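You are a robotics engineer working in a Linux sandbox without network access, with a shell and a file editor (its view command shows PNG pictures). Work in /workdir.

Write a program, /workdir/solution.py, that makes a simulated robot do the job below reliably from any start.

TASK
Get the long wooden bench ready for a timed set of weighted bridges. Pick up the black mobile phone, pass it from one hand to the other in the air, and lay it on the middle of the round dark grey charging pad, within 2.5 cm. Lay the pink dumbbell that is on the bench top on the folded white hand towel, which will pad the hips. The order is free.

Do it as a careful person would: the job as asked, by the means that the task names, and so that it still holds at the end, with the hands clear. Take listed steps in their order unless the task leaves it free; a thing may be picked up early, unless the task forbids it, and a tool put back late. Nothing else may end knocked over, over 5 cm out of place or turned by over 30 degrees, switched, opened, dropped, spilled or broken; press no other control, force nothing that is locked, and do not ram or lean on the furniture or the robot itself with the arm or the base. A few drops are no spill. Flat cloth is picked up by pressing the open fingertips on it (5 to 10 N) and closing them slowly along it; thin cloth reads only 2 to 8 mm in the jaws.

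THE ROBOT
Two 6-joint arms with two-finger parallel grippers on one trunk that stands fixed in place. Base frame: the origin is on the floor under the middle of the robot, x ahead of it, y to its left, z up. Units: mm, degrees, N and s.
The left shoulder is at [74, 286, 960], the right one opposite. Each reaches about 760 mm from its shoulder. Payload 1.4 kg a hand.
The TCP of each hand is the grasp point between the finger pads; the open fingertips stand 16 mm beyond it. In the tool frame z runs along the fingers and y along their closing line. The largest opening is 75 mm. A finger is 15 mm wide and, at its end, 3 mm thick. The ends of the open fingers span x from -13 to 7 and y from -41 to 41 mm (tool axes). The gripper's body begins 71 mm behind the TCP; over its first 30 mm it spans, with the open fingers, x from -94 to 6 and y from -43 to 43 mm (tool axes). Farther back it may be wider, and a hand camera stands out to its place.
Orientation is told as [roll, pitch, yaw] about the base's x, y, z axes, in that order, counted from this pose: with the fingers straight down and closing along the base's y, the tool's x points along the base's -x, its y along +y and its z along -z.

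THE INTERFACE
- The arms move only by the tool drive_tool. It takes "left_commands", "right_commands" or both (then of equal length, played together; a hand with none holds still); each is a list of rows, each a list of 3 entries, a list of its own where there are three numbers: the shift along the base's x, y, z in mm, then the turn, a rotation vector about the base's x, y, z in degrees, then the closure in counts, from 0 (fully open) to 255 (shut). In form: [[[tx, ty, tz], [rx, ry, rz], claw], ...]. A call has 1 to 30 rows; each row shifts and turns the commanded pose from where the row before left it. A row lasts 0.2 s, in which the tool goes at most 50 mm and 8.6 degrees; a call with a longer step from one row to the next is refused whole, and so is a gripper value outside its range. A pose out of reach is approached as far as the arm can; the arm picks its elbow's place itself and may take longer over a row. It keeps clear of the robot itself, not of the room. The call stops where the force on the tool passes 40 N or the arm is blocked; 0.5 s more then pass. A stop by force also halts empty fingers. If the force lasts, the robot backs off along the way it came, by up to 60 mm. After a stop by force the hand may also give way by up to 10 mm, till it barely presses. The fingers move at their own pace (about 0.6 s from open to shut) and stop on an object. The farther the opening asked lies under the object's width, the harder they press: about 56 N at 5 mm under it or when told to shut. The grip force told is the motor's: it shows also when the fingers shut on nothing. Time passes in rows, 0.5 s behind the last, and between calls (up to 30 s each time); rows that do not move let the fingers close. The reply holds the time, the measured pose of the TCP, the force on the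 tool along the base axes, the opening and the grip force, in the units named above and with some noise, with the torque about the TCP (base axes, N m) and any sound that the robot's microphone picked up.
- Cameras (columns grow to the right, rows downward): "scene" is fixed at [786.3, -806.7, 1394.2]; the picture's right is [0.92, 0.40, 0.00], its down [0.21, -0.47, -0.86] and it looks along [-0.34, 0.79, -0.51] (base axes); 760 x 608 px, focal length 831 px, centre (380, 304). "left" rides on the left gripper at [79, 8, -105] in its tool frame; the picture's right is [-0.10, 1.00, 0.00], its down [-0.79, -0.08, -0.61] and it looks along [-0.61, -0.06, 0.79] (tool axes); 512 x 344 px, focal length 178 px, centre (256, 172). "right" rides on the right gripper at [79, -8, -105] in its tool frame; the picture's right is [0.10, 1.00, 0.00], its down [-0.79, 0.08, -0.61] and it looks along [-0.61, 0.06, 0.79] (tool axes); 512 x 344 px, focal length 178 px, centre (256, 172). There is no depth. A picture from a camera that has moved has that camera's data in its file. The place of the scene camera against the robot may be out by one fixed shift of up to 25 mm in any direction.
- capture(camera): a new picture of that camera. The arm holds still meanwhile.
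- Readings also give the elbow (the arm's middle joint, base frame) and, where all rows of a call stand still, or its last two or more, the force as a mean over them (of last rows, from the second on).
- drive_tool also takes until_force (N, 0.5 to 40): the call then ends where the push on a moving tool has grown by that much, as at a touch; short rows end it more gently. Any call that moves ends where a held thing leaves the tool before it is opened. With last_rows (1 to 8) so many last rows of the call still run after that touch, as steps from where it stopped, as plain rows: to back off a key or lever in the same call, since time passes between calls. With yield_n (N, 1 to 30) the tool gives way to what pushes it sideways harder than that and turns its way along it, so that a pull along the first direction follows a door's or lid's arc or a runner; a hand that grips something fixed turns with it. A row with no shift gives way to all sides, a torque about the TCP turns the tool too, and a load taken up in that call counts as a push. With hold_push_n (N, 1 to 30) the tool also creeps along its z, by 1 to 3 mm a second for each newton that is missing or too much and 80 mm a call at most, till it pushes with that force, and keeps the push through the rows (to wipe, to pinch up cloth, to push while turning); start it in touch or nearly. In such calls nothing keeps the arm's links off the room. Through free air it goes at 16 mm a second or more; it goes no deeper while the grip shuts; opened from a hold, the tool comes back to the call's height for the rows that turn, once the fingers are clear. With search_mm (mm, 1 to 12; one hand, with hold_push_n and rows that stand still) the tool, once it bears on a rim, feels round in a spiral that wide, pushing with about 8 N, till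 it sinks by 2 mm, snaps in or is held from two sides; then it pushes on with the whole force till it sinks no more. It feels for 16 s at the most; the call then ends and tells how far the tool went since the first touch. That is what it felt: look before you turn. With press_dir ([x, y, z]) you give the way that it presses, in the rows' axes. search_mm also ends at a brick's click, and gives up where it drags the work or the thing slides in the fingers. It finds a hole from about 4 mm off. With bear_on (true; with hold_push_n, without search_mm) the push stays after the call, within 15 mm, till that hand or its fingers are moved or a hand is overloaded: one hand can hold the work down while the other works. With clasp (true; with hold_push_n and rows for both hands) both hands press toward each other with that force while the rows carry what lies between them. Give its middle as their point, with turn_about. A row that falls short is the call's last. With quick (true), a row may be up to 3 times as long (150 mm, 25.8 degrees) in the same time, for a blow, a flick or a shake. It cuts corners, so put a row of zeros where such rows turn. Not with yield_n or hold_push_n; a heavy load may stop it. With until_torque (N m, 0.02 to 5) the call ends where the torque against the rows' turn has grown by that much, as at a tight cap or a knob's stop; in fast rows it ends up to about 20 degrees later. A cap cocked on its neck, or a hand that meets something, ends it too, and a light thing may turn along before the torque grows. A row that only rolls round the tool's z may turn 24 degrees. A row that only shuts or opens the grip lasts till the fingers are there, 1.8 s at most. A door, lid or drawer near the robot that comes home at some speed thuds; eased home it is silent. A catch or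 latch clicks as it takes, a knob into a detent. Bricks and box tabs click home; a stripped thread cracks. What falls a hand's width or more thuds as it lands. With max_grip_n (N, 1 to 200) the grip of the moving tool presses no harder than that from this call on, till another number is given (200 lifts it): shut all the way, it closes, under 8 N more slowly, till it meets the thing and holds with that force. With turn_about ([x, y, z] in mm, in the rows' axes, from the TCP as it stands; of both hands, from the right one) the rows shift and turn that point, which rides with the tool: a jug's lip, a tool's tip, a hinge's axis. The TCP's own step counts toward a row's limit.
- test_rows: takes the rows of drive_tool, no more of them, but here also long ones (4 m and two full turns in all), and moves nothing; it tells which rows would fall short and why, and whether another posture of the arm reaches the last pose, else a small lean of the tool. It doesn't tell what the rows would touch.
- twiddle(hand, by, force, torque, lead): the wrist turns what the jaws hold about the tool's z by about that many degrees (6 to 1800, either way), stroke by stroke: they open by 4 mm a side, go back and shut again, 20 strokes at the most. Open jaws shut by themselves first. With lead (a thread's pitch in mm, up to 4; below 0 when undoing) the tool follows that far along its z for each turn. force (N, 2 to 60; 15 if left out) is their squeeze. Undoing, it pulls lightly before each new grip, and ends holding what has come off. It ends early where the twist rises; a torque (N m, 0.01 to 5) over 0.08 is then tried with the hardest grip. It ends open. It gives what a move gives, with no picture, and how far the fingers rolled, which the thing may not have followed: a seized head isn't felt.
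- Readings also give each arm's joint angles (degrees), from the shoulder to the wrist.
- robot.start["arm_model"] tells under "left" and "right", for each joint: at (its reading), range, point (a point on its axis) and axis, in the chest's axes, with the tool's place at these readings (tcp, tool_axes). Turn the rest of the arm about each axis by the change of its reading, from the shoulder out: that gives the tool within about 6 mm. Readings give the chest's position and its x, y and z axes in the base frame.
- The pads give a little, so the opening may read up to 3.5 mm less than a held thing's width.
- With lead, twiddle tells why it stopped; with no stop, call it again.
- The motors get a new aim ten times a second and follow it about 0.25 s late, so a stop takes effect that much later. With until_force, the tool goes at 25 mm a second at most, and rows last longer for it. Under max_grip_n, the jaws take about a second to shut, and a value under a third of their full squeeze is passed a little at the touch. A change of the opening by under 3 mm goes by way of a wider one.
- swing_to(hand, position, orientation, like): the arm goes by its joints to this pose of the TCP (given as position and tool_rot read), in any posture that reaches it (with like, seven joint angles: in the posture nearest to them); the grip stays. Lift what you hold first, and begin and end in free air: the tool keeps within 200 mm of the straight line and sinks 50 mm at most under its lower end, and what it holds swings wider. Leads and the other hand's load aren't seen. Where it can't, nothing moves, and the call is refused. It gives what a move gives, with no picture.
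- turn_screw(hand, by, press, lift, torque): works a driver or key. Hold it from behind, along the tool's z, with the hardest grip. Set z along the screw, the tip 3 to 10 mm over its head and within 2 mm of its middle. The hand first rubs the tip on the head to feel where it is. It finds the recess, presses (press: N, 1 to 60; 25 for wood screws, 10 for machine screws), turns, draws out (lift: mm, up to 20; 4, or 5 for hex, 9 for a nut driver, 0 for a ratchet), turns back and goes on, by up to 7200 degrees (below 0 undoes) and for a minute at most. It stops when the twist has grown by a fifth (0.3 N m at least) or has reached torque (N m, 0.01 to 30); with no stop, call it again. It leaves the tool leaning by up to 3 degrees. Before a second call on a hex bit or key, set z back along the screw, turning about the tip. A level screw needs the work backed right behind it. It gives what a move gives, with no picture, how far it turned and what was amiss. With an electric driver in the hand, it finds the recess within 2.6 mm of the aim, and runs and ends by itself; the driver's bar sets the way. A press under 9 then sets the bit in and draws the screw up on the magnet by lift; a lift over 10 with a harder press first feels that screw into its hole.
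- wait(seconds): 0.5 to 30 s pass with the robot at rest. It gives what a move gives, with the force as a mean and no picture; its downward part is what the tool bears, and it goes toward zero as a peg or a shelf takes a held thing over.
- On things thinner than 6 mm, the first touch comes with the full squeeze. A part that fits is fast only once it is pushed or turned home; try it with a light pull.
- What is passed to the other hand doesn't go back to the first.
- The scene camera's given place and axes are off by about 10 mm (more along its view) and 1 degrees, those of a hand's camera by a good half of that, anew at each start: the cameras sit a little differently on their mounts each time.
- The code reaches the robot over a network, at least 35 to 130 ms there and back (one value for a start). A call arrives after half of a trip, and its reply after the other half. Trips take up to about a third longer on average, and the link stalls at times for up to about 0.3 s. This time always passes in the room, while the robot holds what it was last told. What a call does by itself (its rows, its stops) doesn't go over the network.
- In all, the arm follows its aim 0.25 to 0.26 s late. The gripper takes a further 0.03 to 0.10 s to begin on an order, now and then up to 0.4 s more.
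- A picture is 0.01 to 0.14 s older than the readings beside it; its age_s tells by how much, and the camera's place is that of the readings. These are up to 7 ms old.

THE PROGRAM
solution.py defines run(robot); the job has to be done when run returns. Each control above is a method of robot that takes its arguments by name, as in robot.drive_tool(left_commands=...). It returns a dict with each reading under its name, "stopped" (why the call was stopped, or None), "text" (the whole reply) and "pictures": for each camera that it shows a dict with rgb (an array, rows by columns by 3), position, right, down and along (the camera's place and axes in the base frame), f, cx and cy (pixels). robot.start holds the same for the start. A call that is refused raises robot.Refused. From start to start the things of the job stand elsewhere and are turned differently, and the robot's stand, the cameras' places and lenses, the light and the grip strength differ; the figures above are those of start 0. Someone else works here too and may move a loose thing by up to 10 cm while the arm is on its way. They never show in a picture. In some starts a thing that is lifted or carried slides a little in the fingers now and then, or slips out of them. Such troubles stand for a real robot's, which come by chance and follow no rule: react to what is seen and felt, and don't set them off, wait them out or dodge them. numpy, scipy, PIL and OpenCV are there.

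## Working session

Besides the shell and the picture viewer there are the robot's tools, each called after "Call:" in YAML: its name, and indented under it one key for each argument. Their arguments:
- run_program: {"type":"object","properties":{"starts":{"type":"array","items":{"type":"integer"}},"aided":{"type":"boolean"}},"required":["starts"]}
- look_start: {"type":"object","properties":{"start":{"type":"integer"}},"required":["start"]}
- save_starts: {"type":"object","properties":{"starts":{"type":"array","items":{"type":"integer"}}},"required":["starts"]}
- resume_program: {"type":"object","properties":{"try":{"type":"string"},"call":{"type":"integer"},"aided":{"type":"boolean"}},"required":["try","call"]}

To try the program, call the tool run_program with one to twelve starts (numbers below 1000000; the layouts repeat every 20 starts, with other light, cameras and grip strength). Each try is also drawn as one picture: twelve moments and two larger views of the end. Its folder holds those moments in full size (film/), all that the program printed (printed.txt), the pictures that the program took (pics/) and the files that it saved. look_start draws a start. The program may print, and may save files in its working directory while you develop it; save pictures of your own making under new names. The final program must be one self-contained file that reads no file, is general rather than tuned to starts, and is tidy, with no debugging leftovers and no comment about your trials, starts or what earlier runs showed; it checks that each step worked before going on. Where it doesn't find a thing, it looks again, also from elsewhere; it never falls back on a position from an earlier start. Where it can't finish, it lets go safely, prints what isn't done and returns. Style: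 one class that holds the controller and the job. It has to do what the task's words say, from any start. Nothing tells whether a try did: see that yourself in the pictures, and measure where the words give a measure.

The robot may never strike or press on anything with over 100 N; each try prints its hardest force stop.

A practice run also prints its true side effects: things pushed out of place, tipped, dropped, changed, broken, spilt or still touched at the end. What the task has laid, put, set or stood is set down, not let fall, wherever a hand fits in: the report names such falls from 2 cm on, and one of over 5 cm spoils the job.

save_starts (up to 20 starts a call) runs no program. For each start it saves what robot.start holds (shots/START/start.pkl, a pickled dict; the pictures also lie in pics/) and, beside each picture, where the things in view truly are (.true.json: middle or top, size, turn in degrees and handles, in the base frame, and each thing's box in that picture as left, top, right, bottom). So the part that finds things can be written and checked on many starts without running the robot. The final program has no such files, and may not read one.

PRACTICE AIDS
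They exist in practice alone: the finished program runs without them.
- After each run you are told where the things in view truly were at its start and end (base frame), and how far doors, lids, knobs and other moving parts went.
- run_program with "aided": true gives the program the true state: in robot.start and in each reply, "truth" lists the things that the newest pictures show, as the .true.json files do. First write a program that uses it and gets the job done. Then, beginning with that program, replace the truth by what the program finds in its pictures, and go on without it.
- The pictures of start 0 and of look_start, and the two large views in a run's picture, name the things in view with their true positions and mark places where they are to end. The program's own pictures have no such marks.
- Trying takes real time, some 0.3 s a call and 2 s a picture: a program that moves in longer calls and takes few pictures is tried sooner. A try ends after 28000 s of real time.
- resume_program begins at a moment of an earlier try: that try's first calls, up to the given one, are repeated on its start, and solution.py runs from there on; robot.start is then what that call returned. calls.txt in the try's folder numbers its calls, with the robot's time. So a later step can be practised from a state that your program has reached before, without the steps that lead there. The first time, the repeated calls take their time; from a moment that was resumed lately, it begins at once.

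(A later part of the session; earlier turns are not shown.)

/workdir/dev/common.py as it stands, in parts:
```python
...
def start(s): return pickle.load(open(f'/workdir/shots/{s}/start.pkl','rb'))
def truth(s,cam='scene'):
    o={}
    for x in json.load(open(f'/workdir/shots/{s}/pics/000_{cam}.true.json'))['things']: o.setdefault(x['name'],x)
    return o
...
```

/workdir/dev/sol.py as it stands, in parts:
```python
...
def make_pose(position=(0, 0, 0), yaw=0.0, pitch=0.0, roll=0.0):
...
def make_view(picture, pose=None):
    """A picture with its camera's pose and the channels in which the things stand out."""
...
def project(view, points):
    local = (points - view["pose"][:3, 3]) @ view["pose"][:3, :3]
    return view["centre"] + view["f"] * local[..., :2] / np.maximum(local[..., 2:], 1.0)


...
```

```bash
cd /workdir; cut -c1-170 runs/012_start15/log.txt | sed -n 5,62p
```

```text
found #0 phone [ 368. -187.  785.   -0.] dumbbell [446. -67. 810.   8.] pad [642. -46. 785.   0.] towel [573. 263. 791.  -0.]
  9.4 l [-55. 343. -11.   3.  -8.  48.] at [241.2 500.7 984.6] [  0. -10.  48.] F [2. 1. 1.] w 74.9 0.1 
  12.7 r [ -67. -370.  -12.   -4.   -8.  -48.] at [ 241.9 -501.5  984.1] [  0. -10. -48.] F [ 4. -3.  1.] w 75.1 0.0 
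found #1 phone [ 368. -186.  785.   -0.] dumbbell [446. -68. 810.   8.] pad [643. -46. 785.   0.] towel [573. 263. 791.  -0.]
plan dumbbell 1.7 left [ -0.  -0.   0.   0. -40.   0.]
  22.8 l [ 146. -577.  -50.   11.  -24.  -42.] at [386.4 -73.2 937.8] [ -0. -40.   9.] F [-4. 10. -2.] w 74.9 0.1 
mount left 1.0 [-4.2 -8.7  5.5 -0.1 -0.2 -0.2]
seen #2 l dumbbell [431.7 -67.2 808.5  -3.3   1.2  10.2] tool in it [-48.4  -5.2 128.2   4.  -41.1  -4.5] (0.94, 0.59)
found #3 dumbbell [447. -67. 810.   8.]
plan dumbbell 1.2 left [ -0.2   0.1   0.6 -10.6 -19.7   3.6]
  30.8 l [-14.  -5.  -2. -13.  18.   0.] at [371.8 -81.1 933.9] [-11. -20.  14.] F [-2.  4. -1.] w 74.9 0.1 
mount left 1.0 [-4.2 -8.7  5.5 -0.1 -0.2 -0.2]
seen #4 l dumbbell [433.  -63.8 810.8  -2.7   1.2  10.8] tool in it [-66.  -11.1 121.3  -7.9 -21.5   1.6] (0.98, 1.0)
  33.6 l [ 36.  13. -48.  -0.   1.   1.] at [408.4 -69.9 893.9] [-11. -20.  15.] F [ 2. -2.  2.] w 74.9 0.0 
  34.5 l [-0.  1. -8.  0.  0. -0.] at [407.7 -69.  884.9] [-10. -20.  15.] F [ 2. -3.  3.] w 74.9 0.0 
seen #5 l dumbbell [435.2 -61.4 812.2  -2.8   1.   10.7] tool in it [-29.7  -6.   72.   -7.4 -20.8   2.9] (1.0, 1.0)
  36.4 l [ 27.   8. -20.  -0.  -0.  -0.] at [433.  -58.4 861.1] [-10. -20.  14.] F [-2.  1.  0.] w 74.9 0.0 
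  37.3 l [ 2. -3.  4. -1. -0. -0.] at [436.6 -61.8 864. ] [-11. -20.  14.] F [-7.  5. -0.] w 74.9 0.0 
seen #6 l dumbbell [434.8 -60.7 814.2  -3.7   1.1  10.6] tool in it [  0.6  -4.6  49.7  -7.  -21.    2.1] (0.93, 0.66)
  39.6 l [ -2.   1. -49.   0.   0.   0.] at [437.2 -62.6 819.8] [-11. -20.  14.] F [-2.  1.  2.] w 74.9 0.1 
  40.5 l [-3.  2. -5.  1.  0.  0.] at [434.9 -61.3 815.2] [-11. -20.  14.] F [ 0. -0.  1.] w 74.9 0.0 
  42.0 l [0. 0. 0. 0. 0. 0.] at [434.4 -58.9 813.5] [-10. -20.  14.] F [ 3. -3.  3.] w 33.5 51.4 
  43.4 l [ 16. -15.  47.  -4.  -4.   0.] at [433.5 -58.7 816.8] [-10. -20.  14.] F [ -2.   2. -10.] w 33.5 51.4 
  45.9 l [ 0.  0. 69.  0.  0.  0.] at [448.2 -72.9 912. ] [-14. -22.  16.] F [-1.  2. -2.] w 0.0 36.2 
## Trouble: the dumbbell has slipped out of the left hand.
  47.5 l [0. 0. 0. 0. 0. 0.] at [448.4 -73.6 914.5] [-15. -22.  16.] F [ 3. -4.  1.] w 74.6 0.1 
  52.3 l [-208.  574.   70.    6.   16.   37.] at [243.3 502.  993.3] [ -1. -11.  48.] F [3. 2. 2.] w 74.6 0.0 
  53.3 r [0. 0. 0. 0. 0. 0.] at [ 241.1 -501.1  984. ] [  0. -10. -48.] F [ 2. -1.  0.] w 75.1 0.1 
found #7 phone [ 356. -180.  785.   -0.] dumbbell [430. -51. 810.   7.] pad [631. -39. 785.   0.] towel [561. 269. 791.  -0.]
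plan dumbbell 1.1 left [ -0.  -0.   0.   0. -30.   0.]
  63.3 l [ 127. -560.  -58.    7.  -15.  -43.] at [369.1 -59.  937. ] [ -1. -29.   7.] F [ 0.  1. -1.] w 74.6 0.1 
seen #8 l dumbbell [426.5 -57.4 810.   -2.9   1.1   8.7] tool in it [-59.5   0.8 126.    2.8 -30.4  -3.8] (0.98, 0.86)
found #9 dumbbell [430. -51. 810.   6.]
plan dumbbell 1.1 left [ -0.  -0.   0.   0. -30.   0.]
  69.4 l [-2. -8. -2.  1. -1.  2.] at [366.4 -66.3 935.2] [ -0. -30.   9.] F [-5. 11. -4.] w 74.6 0.0 
seen #10 l dumbbell [425.9 -56.8 808.9  -2.6   0.9   8.8] tool in it [-62.3  -6.  125.1   2.8 -30.9  -1.7] (0.99, 0.88)
  71.5 l [ 35.   6. -51.   0.   0.   0.] at [401.  -64.3 889.6] [  0. -31.   9.] F [-1. -0.  2.] w 74.6 0.0 
  72.4 l [ 0.  4. -6. -0.  1. -0.] at [402.  -60.5 882.9] [  0. -30.   9.] F [ 1. -5.  2.] w 74.6 0.1 
seen #11 l dumbbell [430.3 -52.1 809.9  -3.8   1.1   9. ] tool in it [-30.7  -8.7  72.    4.7 -31.2  -2.3] (0.98, 0.77)
  74.3 l [ 28.   8. -21.  -0.   0.  -0.] at [428.7 -50.6 859.3] [  1. -30.   8.] F [ 1. -2.  1.] w 74.6 0.0 
seen #12 l dumbbell [430.  -50.8 811.2  -4.2   1.1   8.8] tool in it [ -2.2  -3.1  47.9   5.5 -30.7  -3. ] (0.96, 0.62)
  76.7 l [  1.  -0. -48.  -1.  -0.   0.] at [432.6 -53.1 815.7] [ -1. -30.   9.] F [-0. -0.  1.] w 74.6 0.0 
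  77.6 l [-3.  2. -4.  1.  0.  0.] at [429.8 -49.6 809.5] [  0. -30.   9.] F [ 2. -3.  0.] w 74.6 0.1 
  78.9 l [0. 0. 0. 0. 0. 0.] at [429.3 -48.7 808.4] [  0. -30.   9.] F [-1.  1.  1.] w 33.2 51.1 
  80.3 l [ 17. -15.  45.  -4.  -4.   0.] at [429.2 -48.2 812.2] [  0. -29.   9.] F [ -5.   5. -11.] w 33.2 51.4 
  83.1 l [ 0.  0. 73.  0.  0.  0.] at [427.6 -50.9 867.3] [  2. -27.   8.] F [ -4.   4. -13.] w 33.1 51.2 
  84.1 l [ 0.  0. 15.  0.  0.  0.] at [428.2 -52.5 884.8] [  2. -27.   8.] F [ -7.   8. -13.] w 33.1 50.7 
  88.6 l [134. 323.  -3. -12.   2. -67.] at [569.9 267.8 898.3] [ -9. -30. -54.] F [-8. -2. -9.] w 33.2 51.1 
  90.7 l [ -7.   3. -49.   5.  -7.  -1.] at [554.1 269.9 840.7] [ -3. -31. -59.] F [  7.   2. -10.] w 33.2 51.4 
  91.7 l [ 8.  1.  8.  2. -2.  0.] at [555.3 269.6 842.3] [ -2. -30. -60.] F [ -1.   1. -11.] w 33.2 51.4 
  92.6 l [ 0.  0. -5.  0.  0.  0.] at [556.1 269.6 841.9] [ -1. -30. -60.] F [ 8.  1. -8.] w 33.2 51.0 
  93.4 l [ 0.  0. -5.  0.  0.  0.] at [555.8 269.8 838.4] [ -1. -30. -60.] F [ 7.  2. -6.] w 33.2 50.9 
  94.3 l [ 0.  0. -5.  0.  0.  0.] at [555.9 269.7 836.8] [ -1. -30. -60.] F [ 8.  2. -4.] w 33.2 50.9 
  95.1 l [ 0.  0. -5.  0.  0.  0.] at [556.5 270.  834.7] [ -1. -30. -60.] F [ 8.  3. -5.] w 33.2 50.7 
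  96.0 l [ 0.  0. -5.  0.  0.  0.] at [556.5 270.1 833.4] [ -0. -30. -60.] F [ 7.  2. -5.] w 33.2 50.7 
  96.8 l [ 0.  0. -5.  0.  0.  0.] at [556.6 270.1 832.9] [ -0. -30. -60.] F [ 7.  3. -3.] w 33.2 51.0 
  98.5 l [-24.   6. -25.   1.   4.   1.] at [552.5 273.4 829.5] [  2. -30. -61.] F [6. 2. 0.] w 33.2 51.0 
  99.8 l [0. 0. 0. 0. 0. 0.] at [553.9 272.4 829.7] [  2. -30. -61.] F [ 5.  1. -0.] w 74.7 0.0 
```

View /workdir/runs/012_start15/film.png

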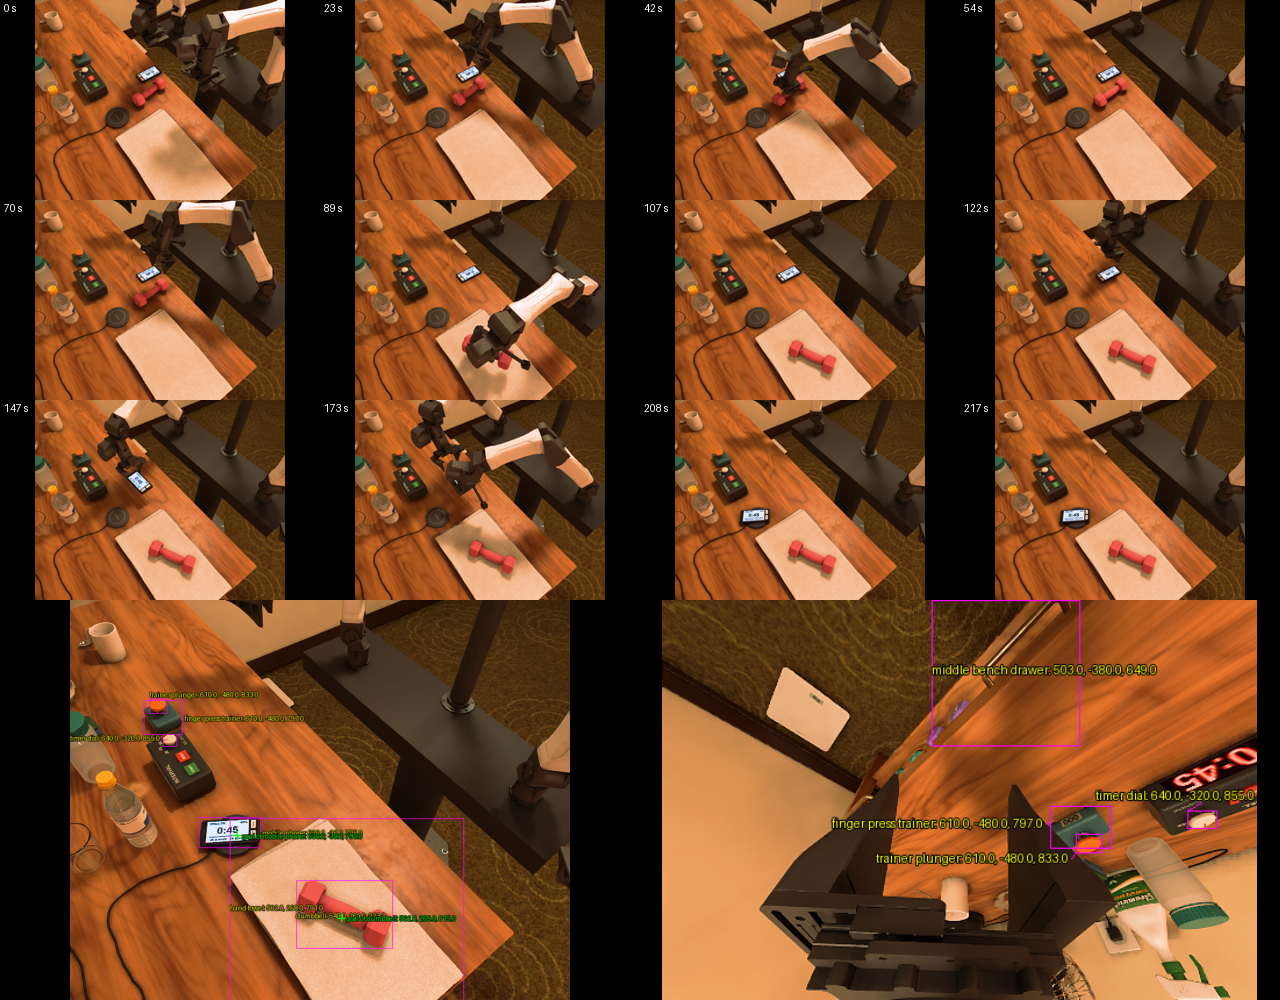

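```bash
cd /workdir/dev; cat common.py replay.py; export OMP_NUM_THREADS=1; cat > t1.py <<'E'
from replay import *
import glob,json
ims=[]
for s in range(20):
    st=start(s);t=truth(s);v=make_view(st['pictures']['scene'])
    pad=make_pose(t['charging pad'].get('centre') or t['charging pad']['top'],t['charging pad']['yaw']);pad[2,3]=811
    tm=pad@make_pose((15,-240,0))
    c=project(v,tm[:3,3]).round().astype(int)
    im=cv2.copyMakeBorder(st['pictures']['scene']['rgb'],200,200,200,200,0)[c[1]+120:c[1]+280,c[0]+100:c[0]+300]
    ims.append(cv2.resize(im,None,fx=1.3,fy=1.3))
    if 'interval timer' in t and s<3: print(t['interval timer'])
cv2.imwrite('/workdir/out/timer.png',np.vstack([np.hstack(ims[i:i+5]) for i in range(0,20,5)])[...,::-1])
E
python3 t1.py
```

```text
import pickle, json, numpy as np, cv2
np.set_printoptions(precision=2,suppress=True,linewidth=200)
def start(s): return pickle.load(open(f'/workdir/shots/{s}/start.pkl','rb'))
def truth(s,cam='scene'):
    o={}
    for x in json.load(open(f'/workdir/shots/{s}/pics/000_{cam}.true.json'))['things']: o.setdefault(x['name'],x)
    return o
def loadpic(path):
    c=json.load(open(path[:-4]+'.json')); c={k:(np.array(v) if isinstance(v,list) else v) for k,v in c.items()}
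    c['rgb']=cv2.imread(path)[:,:,::-1].copy(); return c
def proj(c,P):
    d=np.asarray(P,float)-c['position']; z=d@c['along']
    return np.stack([c['cx']+c['f']*(d@c['right'])/z,c['cy']+c['f']*(d@c['down'])/z],-1)
def ortho(c,centre,yaw,z,hw,hh,res):
    xs=(np.arange(int(2*hw*res))+.5)/res-hw; ys=hh-(np.arange(int(2*hh*res))+.5)/res
    X,Y=np.meshgrid(xs,ys);a=np.radians(yaw)
    P=np.stack([centre[0]+X*np.cos(a)-Y*np.sin(a),centre[1]+X*np.sin(a)+Y*np.cos(a),np.full_like(X,z)],-1)
    uv=(proj(c,P)-.5).astype(np.float32)
    return cv2.remap(c['rgb'],uv[...,0],uv[...,1],cv2.INTER_CUBIC)
import sys,glob,re
from common import *
from sol import *
def cam_pose(p): return make_view(p)['pose']
class Run:
    def __init__(s,folder):
        s.f=folder if folder.startswith('/') else glob.glob(f'/workdir/runs/{folder}*')[0]
        s.mount={};s.given={};s.logged={}
        for l in open(s.f+'/log.txt'):
            m=re.match(r'given (\w+) (.*)',l)
            if m: s.logged[m[1]]=np.array(eval(m[2]))
            m=re.match(r'mount (\w+) [\d.]+ \[(.*)\]',l)
            if m: s.mount[m[1]]=nudged(nominal_mount(m[1]),np.array(m[2].split(),float))
    def pic(s,n): 
        f=sorted(glob.glob(f'{s.f}/pics/*.png'),key=lambda f:int(f.split('/')[-1].split('_')[0]))[n+2]; return loadpic(f),f.split('_')[-1][:-4]
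    def view(s,n,width=75,given=None):
        p,hand=s.pic(n)
        if hand=='scene': return make_view(p),p,None
        if hand not in s.given:
            s.given[hand]=s.logged[hand]
        tool=cam_pose(p)@np.linalg.inv(s.given[hand])
        view=make_view(p,tool@s.mount[hand])
        for line in finger_outlines(hand,width): blank_out(view,project(view,carry(tool,line)),margin=1)
        blank_body(view,tool,box((-94,7),(-62,62),(-58,-80)))
        return view,p,tool
def overlay(view,p,items,sc=3,crop=None,label=''):
    im=cv2.resize(p['rgb'][:,:,::-1],None,fx=sc,fy=sc,interpolation=cv2.INTER_CUBIC)
    allp=[]
    for pose,parts,col in items:
        if pose is None: continue
        pts=silhouette(view,pose,parts,3.0)[0] if isinstance(parts,list) else parts
        px=project(view,carry(pose,pts))*sc; allp.append(px)
        for u,v in px: cv2.circle(im,(int(u),int(v)),1,col,-1)
    if crop:
        c=np.vstack(allp).mean(0) if allp else np.array(im.shape[1::-1])/2
        x0=int(np.clip(c[0]-crop[0]/2,0,im.shape[1]-crop[0]));y0=int(np.clip(c[1]-crop[1]/2,0,im.shape[0]-crop[1]));im=im[y0:y0+crop[1],x0:x0+crop[0]].copy()
    cv2.putText(im,label,(4,16),0,.55,(0,255,0),1)
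    return im
def sheet(ims,cols,out='/workdir/out/t.jpg'):
    while len(ims)%cols: ims.append(np.zeros_like(ims[0]))
    cv2.imwrite(out,np.vstack([np.hstack(ims[k:k+cols]) for k in range(0,len(ims),cols)]),[1,92])
{'name': 'interval timer', 'centre': [595.0, -320.0, 811.0], 'size': [178.0, 98.0, 62.0], 'yaw': -90.0, 'tilt': 0, 'foot_top_z': [780.0, 842.0], 'box': [519, 472, 645, 608]}
{'name': 'interval timer', 'centre': [645.0, -320.0, 811.0], 'size': [178.0, 98.0, 62.0], 'yaw': -90.0, 'tilt': 0, 'foot_top_z': [780.0, 842.0], 'box': [59, 228, 187, 343]}
```

View /workdir/out/timer.png

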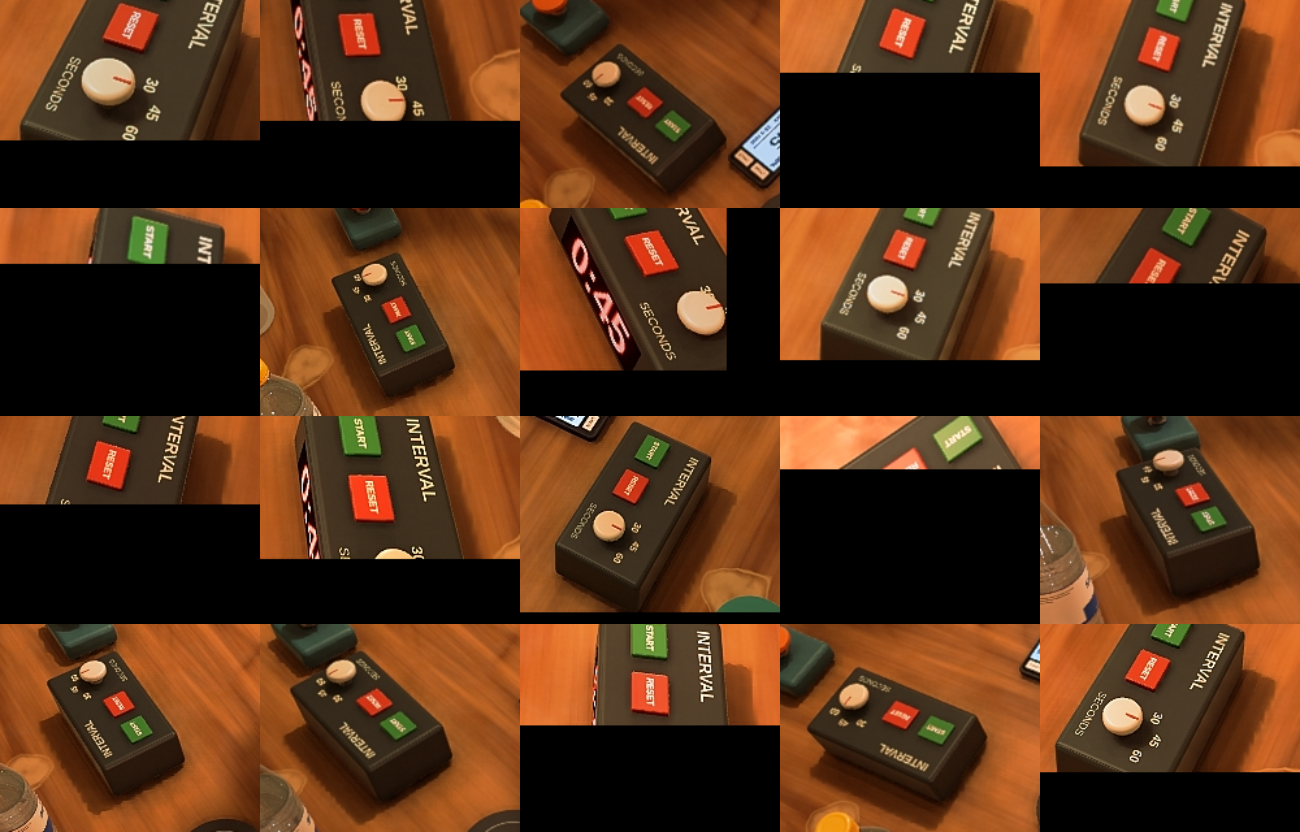

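```bash
cd /workdir; for f in 3_3; do echo == $f; grep -v '^  ' out/fake/$f.txt | cut -c1-150 | sed -n 14,62p; done; echo; for f in 6_6; do echo == $f; grep -v '^  ' out/fake/$f.txt | cut -c1-150 | grep -B16 'lie still' | head -20; done;  for f in 11_11; do echo == $f; cat out/fake/$f.txt | cut -c1-150 | grep -B7 'missed' | head -8; done
```

```text
== 3_3
plan dumbbell 4.3 left [ -0.  -0.   0.   0. -20.   0.]
seen #36 l dumbbell [538.2 297.5 817.5  -5.   -6.  104.6] tool in it [ 58.9  52.3 147.3  -5.2 -26.2 179.1] (0, 0)
found #37 dumbbell [482. 265. 830. 101.]
plan dumbbell 6.7 left [ -0.2  -0.1   0.6  10.6 -19.7  -3.6]
seen #38 l dumbbell [540.1 293.2 814.4  -4.3  -5.6 105.3] tool in it [ 74.3  -9.  134.4   6.4 -25.5 177.5] (0, 0)
seen #39 l dumbbell [533.6 284.9 816.5  -4.8  -5.9 105.8] tool in it [ 42.6 -15.4  68.3   5.8 -25.8 178. ] (0, 0)
seen #40 l dumbbell [532.4 284.6 818.5  -5.2  -6.3 106. ] tool in it [ 31.5 -12.2  67.6   5.3 -26.2 178.6] (0, 0)
seen #41 l dumbbell [529.9 282.8 819.9  -4.5  -6.  105.9] tool in it [  7.   -6.4  52.6   6.  -25.9 178.5] (0, 0)
found #42 phone [ 461. -131.  785.    0.] dumbbell [579. 306. 830. 100.] pad [647.   4. 785.   0.] towel [578. 299. 791.   0.]
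found #43 phone [ 462. -134.  785.    0.] dumbbell [579. 306. 830. 100.] pad [649.  -1. 785.   0.] towel [575. 304. 791.   0.]
plan phone 0.6 right [-50.    0.   12.8   0.  -32.    0. ]
seen #44 r phone [ 434.7 -195.8  783.2   -4.8    0.8   -4.8] tool in it [-66.6  45.9 100.8   5.6 -33.1   1.7] 
found #45 phone [ 458. -134.  785.    0.]
plan phone 1.0 right [-50.    0.   12.8   0.  -32.    0. ]
seen #46 r phone [ 437.2 -198.5  779.8   -5.1    0.5   -5.2] tool in it [-94.   -2.7  95.3   6.1 -32.4  -2.8] 
seen #47 r phone [ 438.9 -193.3  782.4   -4.9    0.    -4.4] tool in it [-62.7  -4.2  50.5  -0.2 -31.4  -0.6] 
seen #48 r phone [ 438.8 -193.2  782.9   -5.2   -0.2   -4.3] tool in it [-61.6  -0.   50.5   0.3 -31.8  -0.2] 
seen #49 r phone [ 439.  -190.7  782.6   -5.2    0.3   -4.6] tool in it [-50.2  -2.8  29.4   0.1 -32.5   0.2] 
seen #50 r phone [ 439.  -190.8  782.6   -5.     0.5   -5. ] tool in it [-50.   -0.   29.5  -0.3 -32.2   0.5] 
seen #51 r phone [ 438.5 -189.9  781.8   -4.9    0.3   -5.1] tool in it [-49.3  -0.4  13.7  -0.2 -31.8   0.3] 
seen #52 r phone [ 443.1 -189.4  852.7   -4.8   -0.4   -4.7] tool in it [-49.9  -0.4  12.5   0.3 -32.2  -0.5] 
meeting 0.3 [ 465.7 -114.6  860. ] 96.00000000000001 [-54.    0.    9.2   0.  -42.    0. ]
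seen #53 r phone [ 465.9 -117.5  869.6    0.1   -0.7   96.2] tool in it [-49.3  -0.2  13.6   0.1 -31.4  -0.6] 
gap 24.0729646846108
seen #54 l phone [472.7 -86.  847.8  -0.9  -8.7 106. ] tool in it [ 83.9  -3.6 108.8   0.7 -50.  169.8] 
seen #55 l phone [464.5 -88.9 850.5  -0.1  -9.3 105.1] tool in it [  66.7   -7.    45.8    1.   -42.6 -179.8] 
seen #56 l phone [464.5 -88.5 850.6  -0.   -9.1 105.7] tool in it [ 65.   -0.4  46.3   0.1 -41.8 179.3] 
seen #57 l phone [462.5 -91.4 851.9   0.1 -10.  105.5] tool in it [  56.8   -1.    23.6    0.2  -42.9 -179.9] 
seen #58 l phone [462.1 -92.6 851.8   0.4  -9.4 105.2] tool in it [  54.7   -1.3    9.8    0.3  -41.4 -179.9] 
seen #59 l phone [462.3 -94.1 851.8  -0.3  -9.8 105.3] tool in it [  55.6   -1.8    5.3   -0.6  -41.8 -179.5] 
laying 0.9 [-2.9  0.7 10. ] [  0.    0.  -14.1] (np.float64(38.787866295019626), np.float64(55.898288897160086))
seen #60 l phone [585.8 -49.8 872.3   0.3  -0.  166.2] tool in it [  55.2   -2.     9.9   -0.2  -41.8 -179.9] 
seen #60 l pad [607.3  12.7 759.5   5.8   4.8   4.7] tool in it [-88.3 -29.2 119.2  -6.6 -48.  -13.7] (0, 0)
Trouble: the left hand can't get the phone onto the pad.
seen #61 l phone [ 540.5 -111.3  868.    -0.1    0.1  165.5] tool in it [  55.    -2.1   10.    -0.4  -41.7 -179.1] 
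found #62 phone [ 539. -167.  785.  162.] dumbbell [556. 247. 830. 100.] pad [628. -58. 785.   0.] towel [558. 246. 791.   0.]
plan phone 3.1 left [-54.   0.  12.   0. -45.   0.]
seen #63 l phone [ 526.1 -100.9  757.8   -3.7   -6.5  166.8] tool in it [ 80.4  42.  121.8  -5.1 -51.7 179.1] 
found #64 phone [ 541. -170.  785.  162.]
plan phone 0.7 left [-54.    0.   12.2   0.  -42.    0. ]
seen #65 l phone [ 526.9 -101.2  752.5   -3.3   -6.5  166.8] tool in it [ 107.1   -2.7  111.5   -4.9  -48.4 -176.4] 
seen #66 l phone [ 531.7 -108.6  759.3   -3.9   -6.7  166.9] tool in it [  71.7   -6.2   44.1   -0.8  -42.2 -179.5] 
seen #67 l phone [ 530.9 -108.3  760.    -4.1   -5.8  167.3] tool in it [ 63.9  -0.4  49.7  -0.2 -41.1 179.7] 
seen #68 l phone [ 531.9 -110.6  761.1   -4.4   -5.7  166.1] tool in it [  55.3   -0.8   27.9   -0.6  -41.9 -178.3] 
seen #69 l phone [ 534.  -111.6  760.9   -3.9   -6.2  167.3] tool in it [ 55.3  -0.7  12.3   1.  -42.5 178.2] 
seen #70 l phone [ 540.1 -116.6  855.3   -3.3   -4.3  167.4] tool in it [ 55.7  -0.7  12.8   0.4 -42.5 178.4] 
laying 1.1 [-2.7  1.3 10. ] [  0.    0.  -26.6] (np.float64(36.44816717326103), np.float64(55.721737911265905))
seen #71 l phone [598.5 -54.  876.6   0.3  -0.1 153.3] tool in it [ 56.6  -0.5  13.3   0.8 -42.6 178.2] 
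seen #71 l pad [616.5  16.2 761.9   6.8   3.4   5.5] tool in it [-79.6 -22.6 127.1  -5.4 -48.9 -29.4] (0, 0)

== 6_6
seen #257 r phone [ 323.  -187.4  790.     0.3   -4.6    1.9] tool in it [-17.7   1.6  53.9   0.8 -14.2  -0.7] 
seen #258 r phone [ 320.9 -187.5  790.4    1.4   -4.5    2.2] tool in it [ -7.9   1.8  28.9  -1.2 -15.1   0.1] 
seen #259 r phone [ 321.3 -187.8  789.7    1.2   -4.5    2.4] tool in it [ -8.4   0.8  29.6   0.2 -15.   -0.2] 
seen #260 r phone [ 320.9 -187.8  789.3    0.5   -4.2    2. ] tool in it [ -9.2  -0.5  13.2   0.7 -15.3   0.2] 
seen #261 r phone [ 320.9 -188.1  849.     1.7   -5.1    2.2] tool in it [ -9.1   0.1  12.5  -0.2 -15.3   0.2] 
seen #262 r phone [ 330.4 -189.2  860.8   -0.1   -0.5   79.3] tool in it [ -9.4  -0.3  12.6  -0.  -14.8  -0.1] 
found #263 phone [ 351. -197.  785.   76.] dumbbell [519. 306. 830. -69.] pad [593. -16. 785.   0.] towel [522. 287. 791.   0.]
plan phone 0.2 right [-50.    0.   12.8   0.  -32.    0. ]
seen #264 r phone [ 328.5 -183.7  800.1    0.3   -3.8   78.5] tool in it [-97.1 -16.7  92.5  -0.5 -28.2  -1.8] 
found #265 phone [ 353. -200.  785.   76.]
plan phone 0.1 left [-50.    0.   12.8   0.  -32.    0. ]
seen #266 l phone [ 334.8 -237.4  810.3   -7.1    4.    71.5] tool in it [ 136.5   24.5   89.    -7.3  -26.9 -169.6] 
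plan phone 0.2 right [-50.    0.   12.8   0.  -32.    0. ]
seen #267 r phone [ 329.5 -182.6  804.1    0.5   -4.    79.2] tool in it [-140.9    1.4   91.7   -1.1  -28.1   -7.1] 
plan phone 0.1 left [-50.    0.   12.8   0.  -32.    0. ]
seen #268 l phone [ 335.  -236.7  810.1   -7.1    4.    71.7] tool in it [ 137.    24.3   89.2   -7.3  -26.9 -169.2] 
Trouble: the phone does not lie still.
== 11_11
  11.8 l [ 40.   7. -44.  -0.  -0.   0.] at [ 419.  -209.6  895.7] [-25. -37.  23.] F [0 0 0] w 75 0 
seen #322 l dumbbell [ 446.5 -207.5  814.     1.5    3.1 -172.6] tool in it [  23.2    0.7   83.1  -22.6  -34.6 -165.6] (0, 0)
  13.4 l [ 23.   3. -25.   0.  -0.  -0.] at [ 442.3 -206.4  870.6] [-25. -37.  23.] F [0 0 0] w 75 0 
seen #323 l dumbbell [ 445.  -207.5  812.4    1.6    2.4 -173. ] tool in it [   0.1    0.2   58.2  -22.7  -35.3 -165.2] (0, 0)
  15.4 l [ -2.   0. -54.   0.   0.  -0.] at [ 442.3 -206.4  817. ] [-25. -37.  23.] F [0 0 0] w 75 0 
  16.4 l [0. 0. 0. 0. 0. 0.] at [ 442.3 -206.4  817. ] [-25. -37.  23.] F [0 0 0] w 0 50 
  17.4 l [0. 0. 0. 0. 0. 0.] at [ 442.3 -206.4  817. ] [-25. -37.  23.] F [0 0 0] w 75 0 
Trouble: the left hand missed the dumbbell.
```

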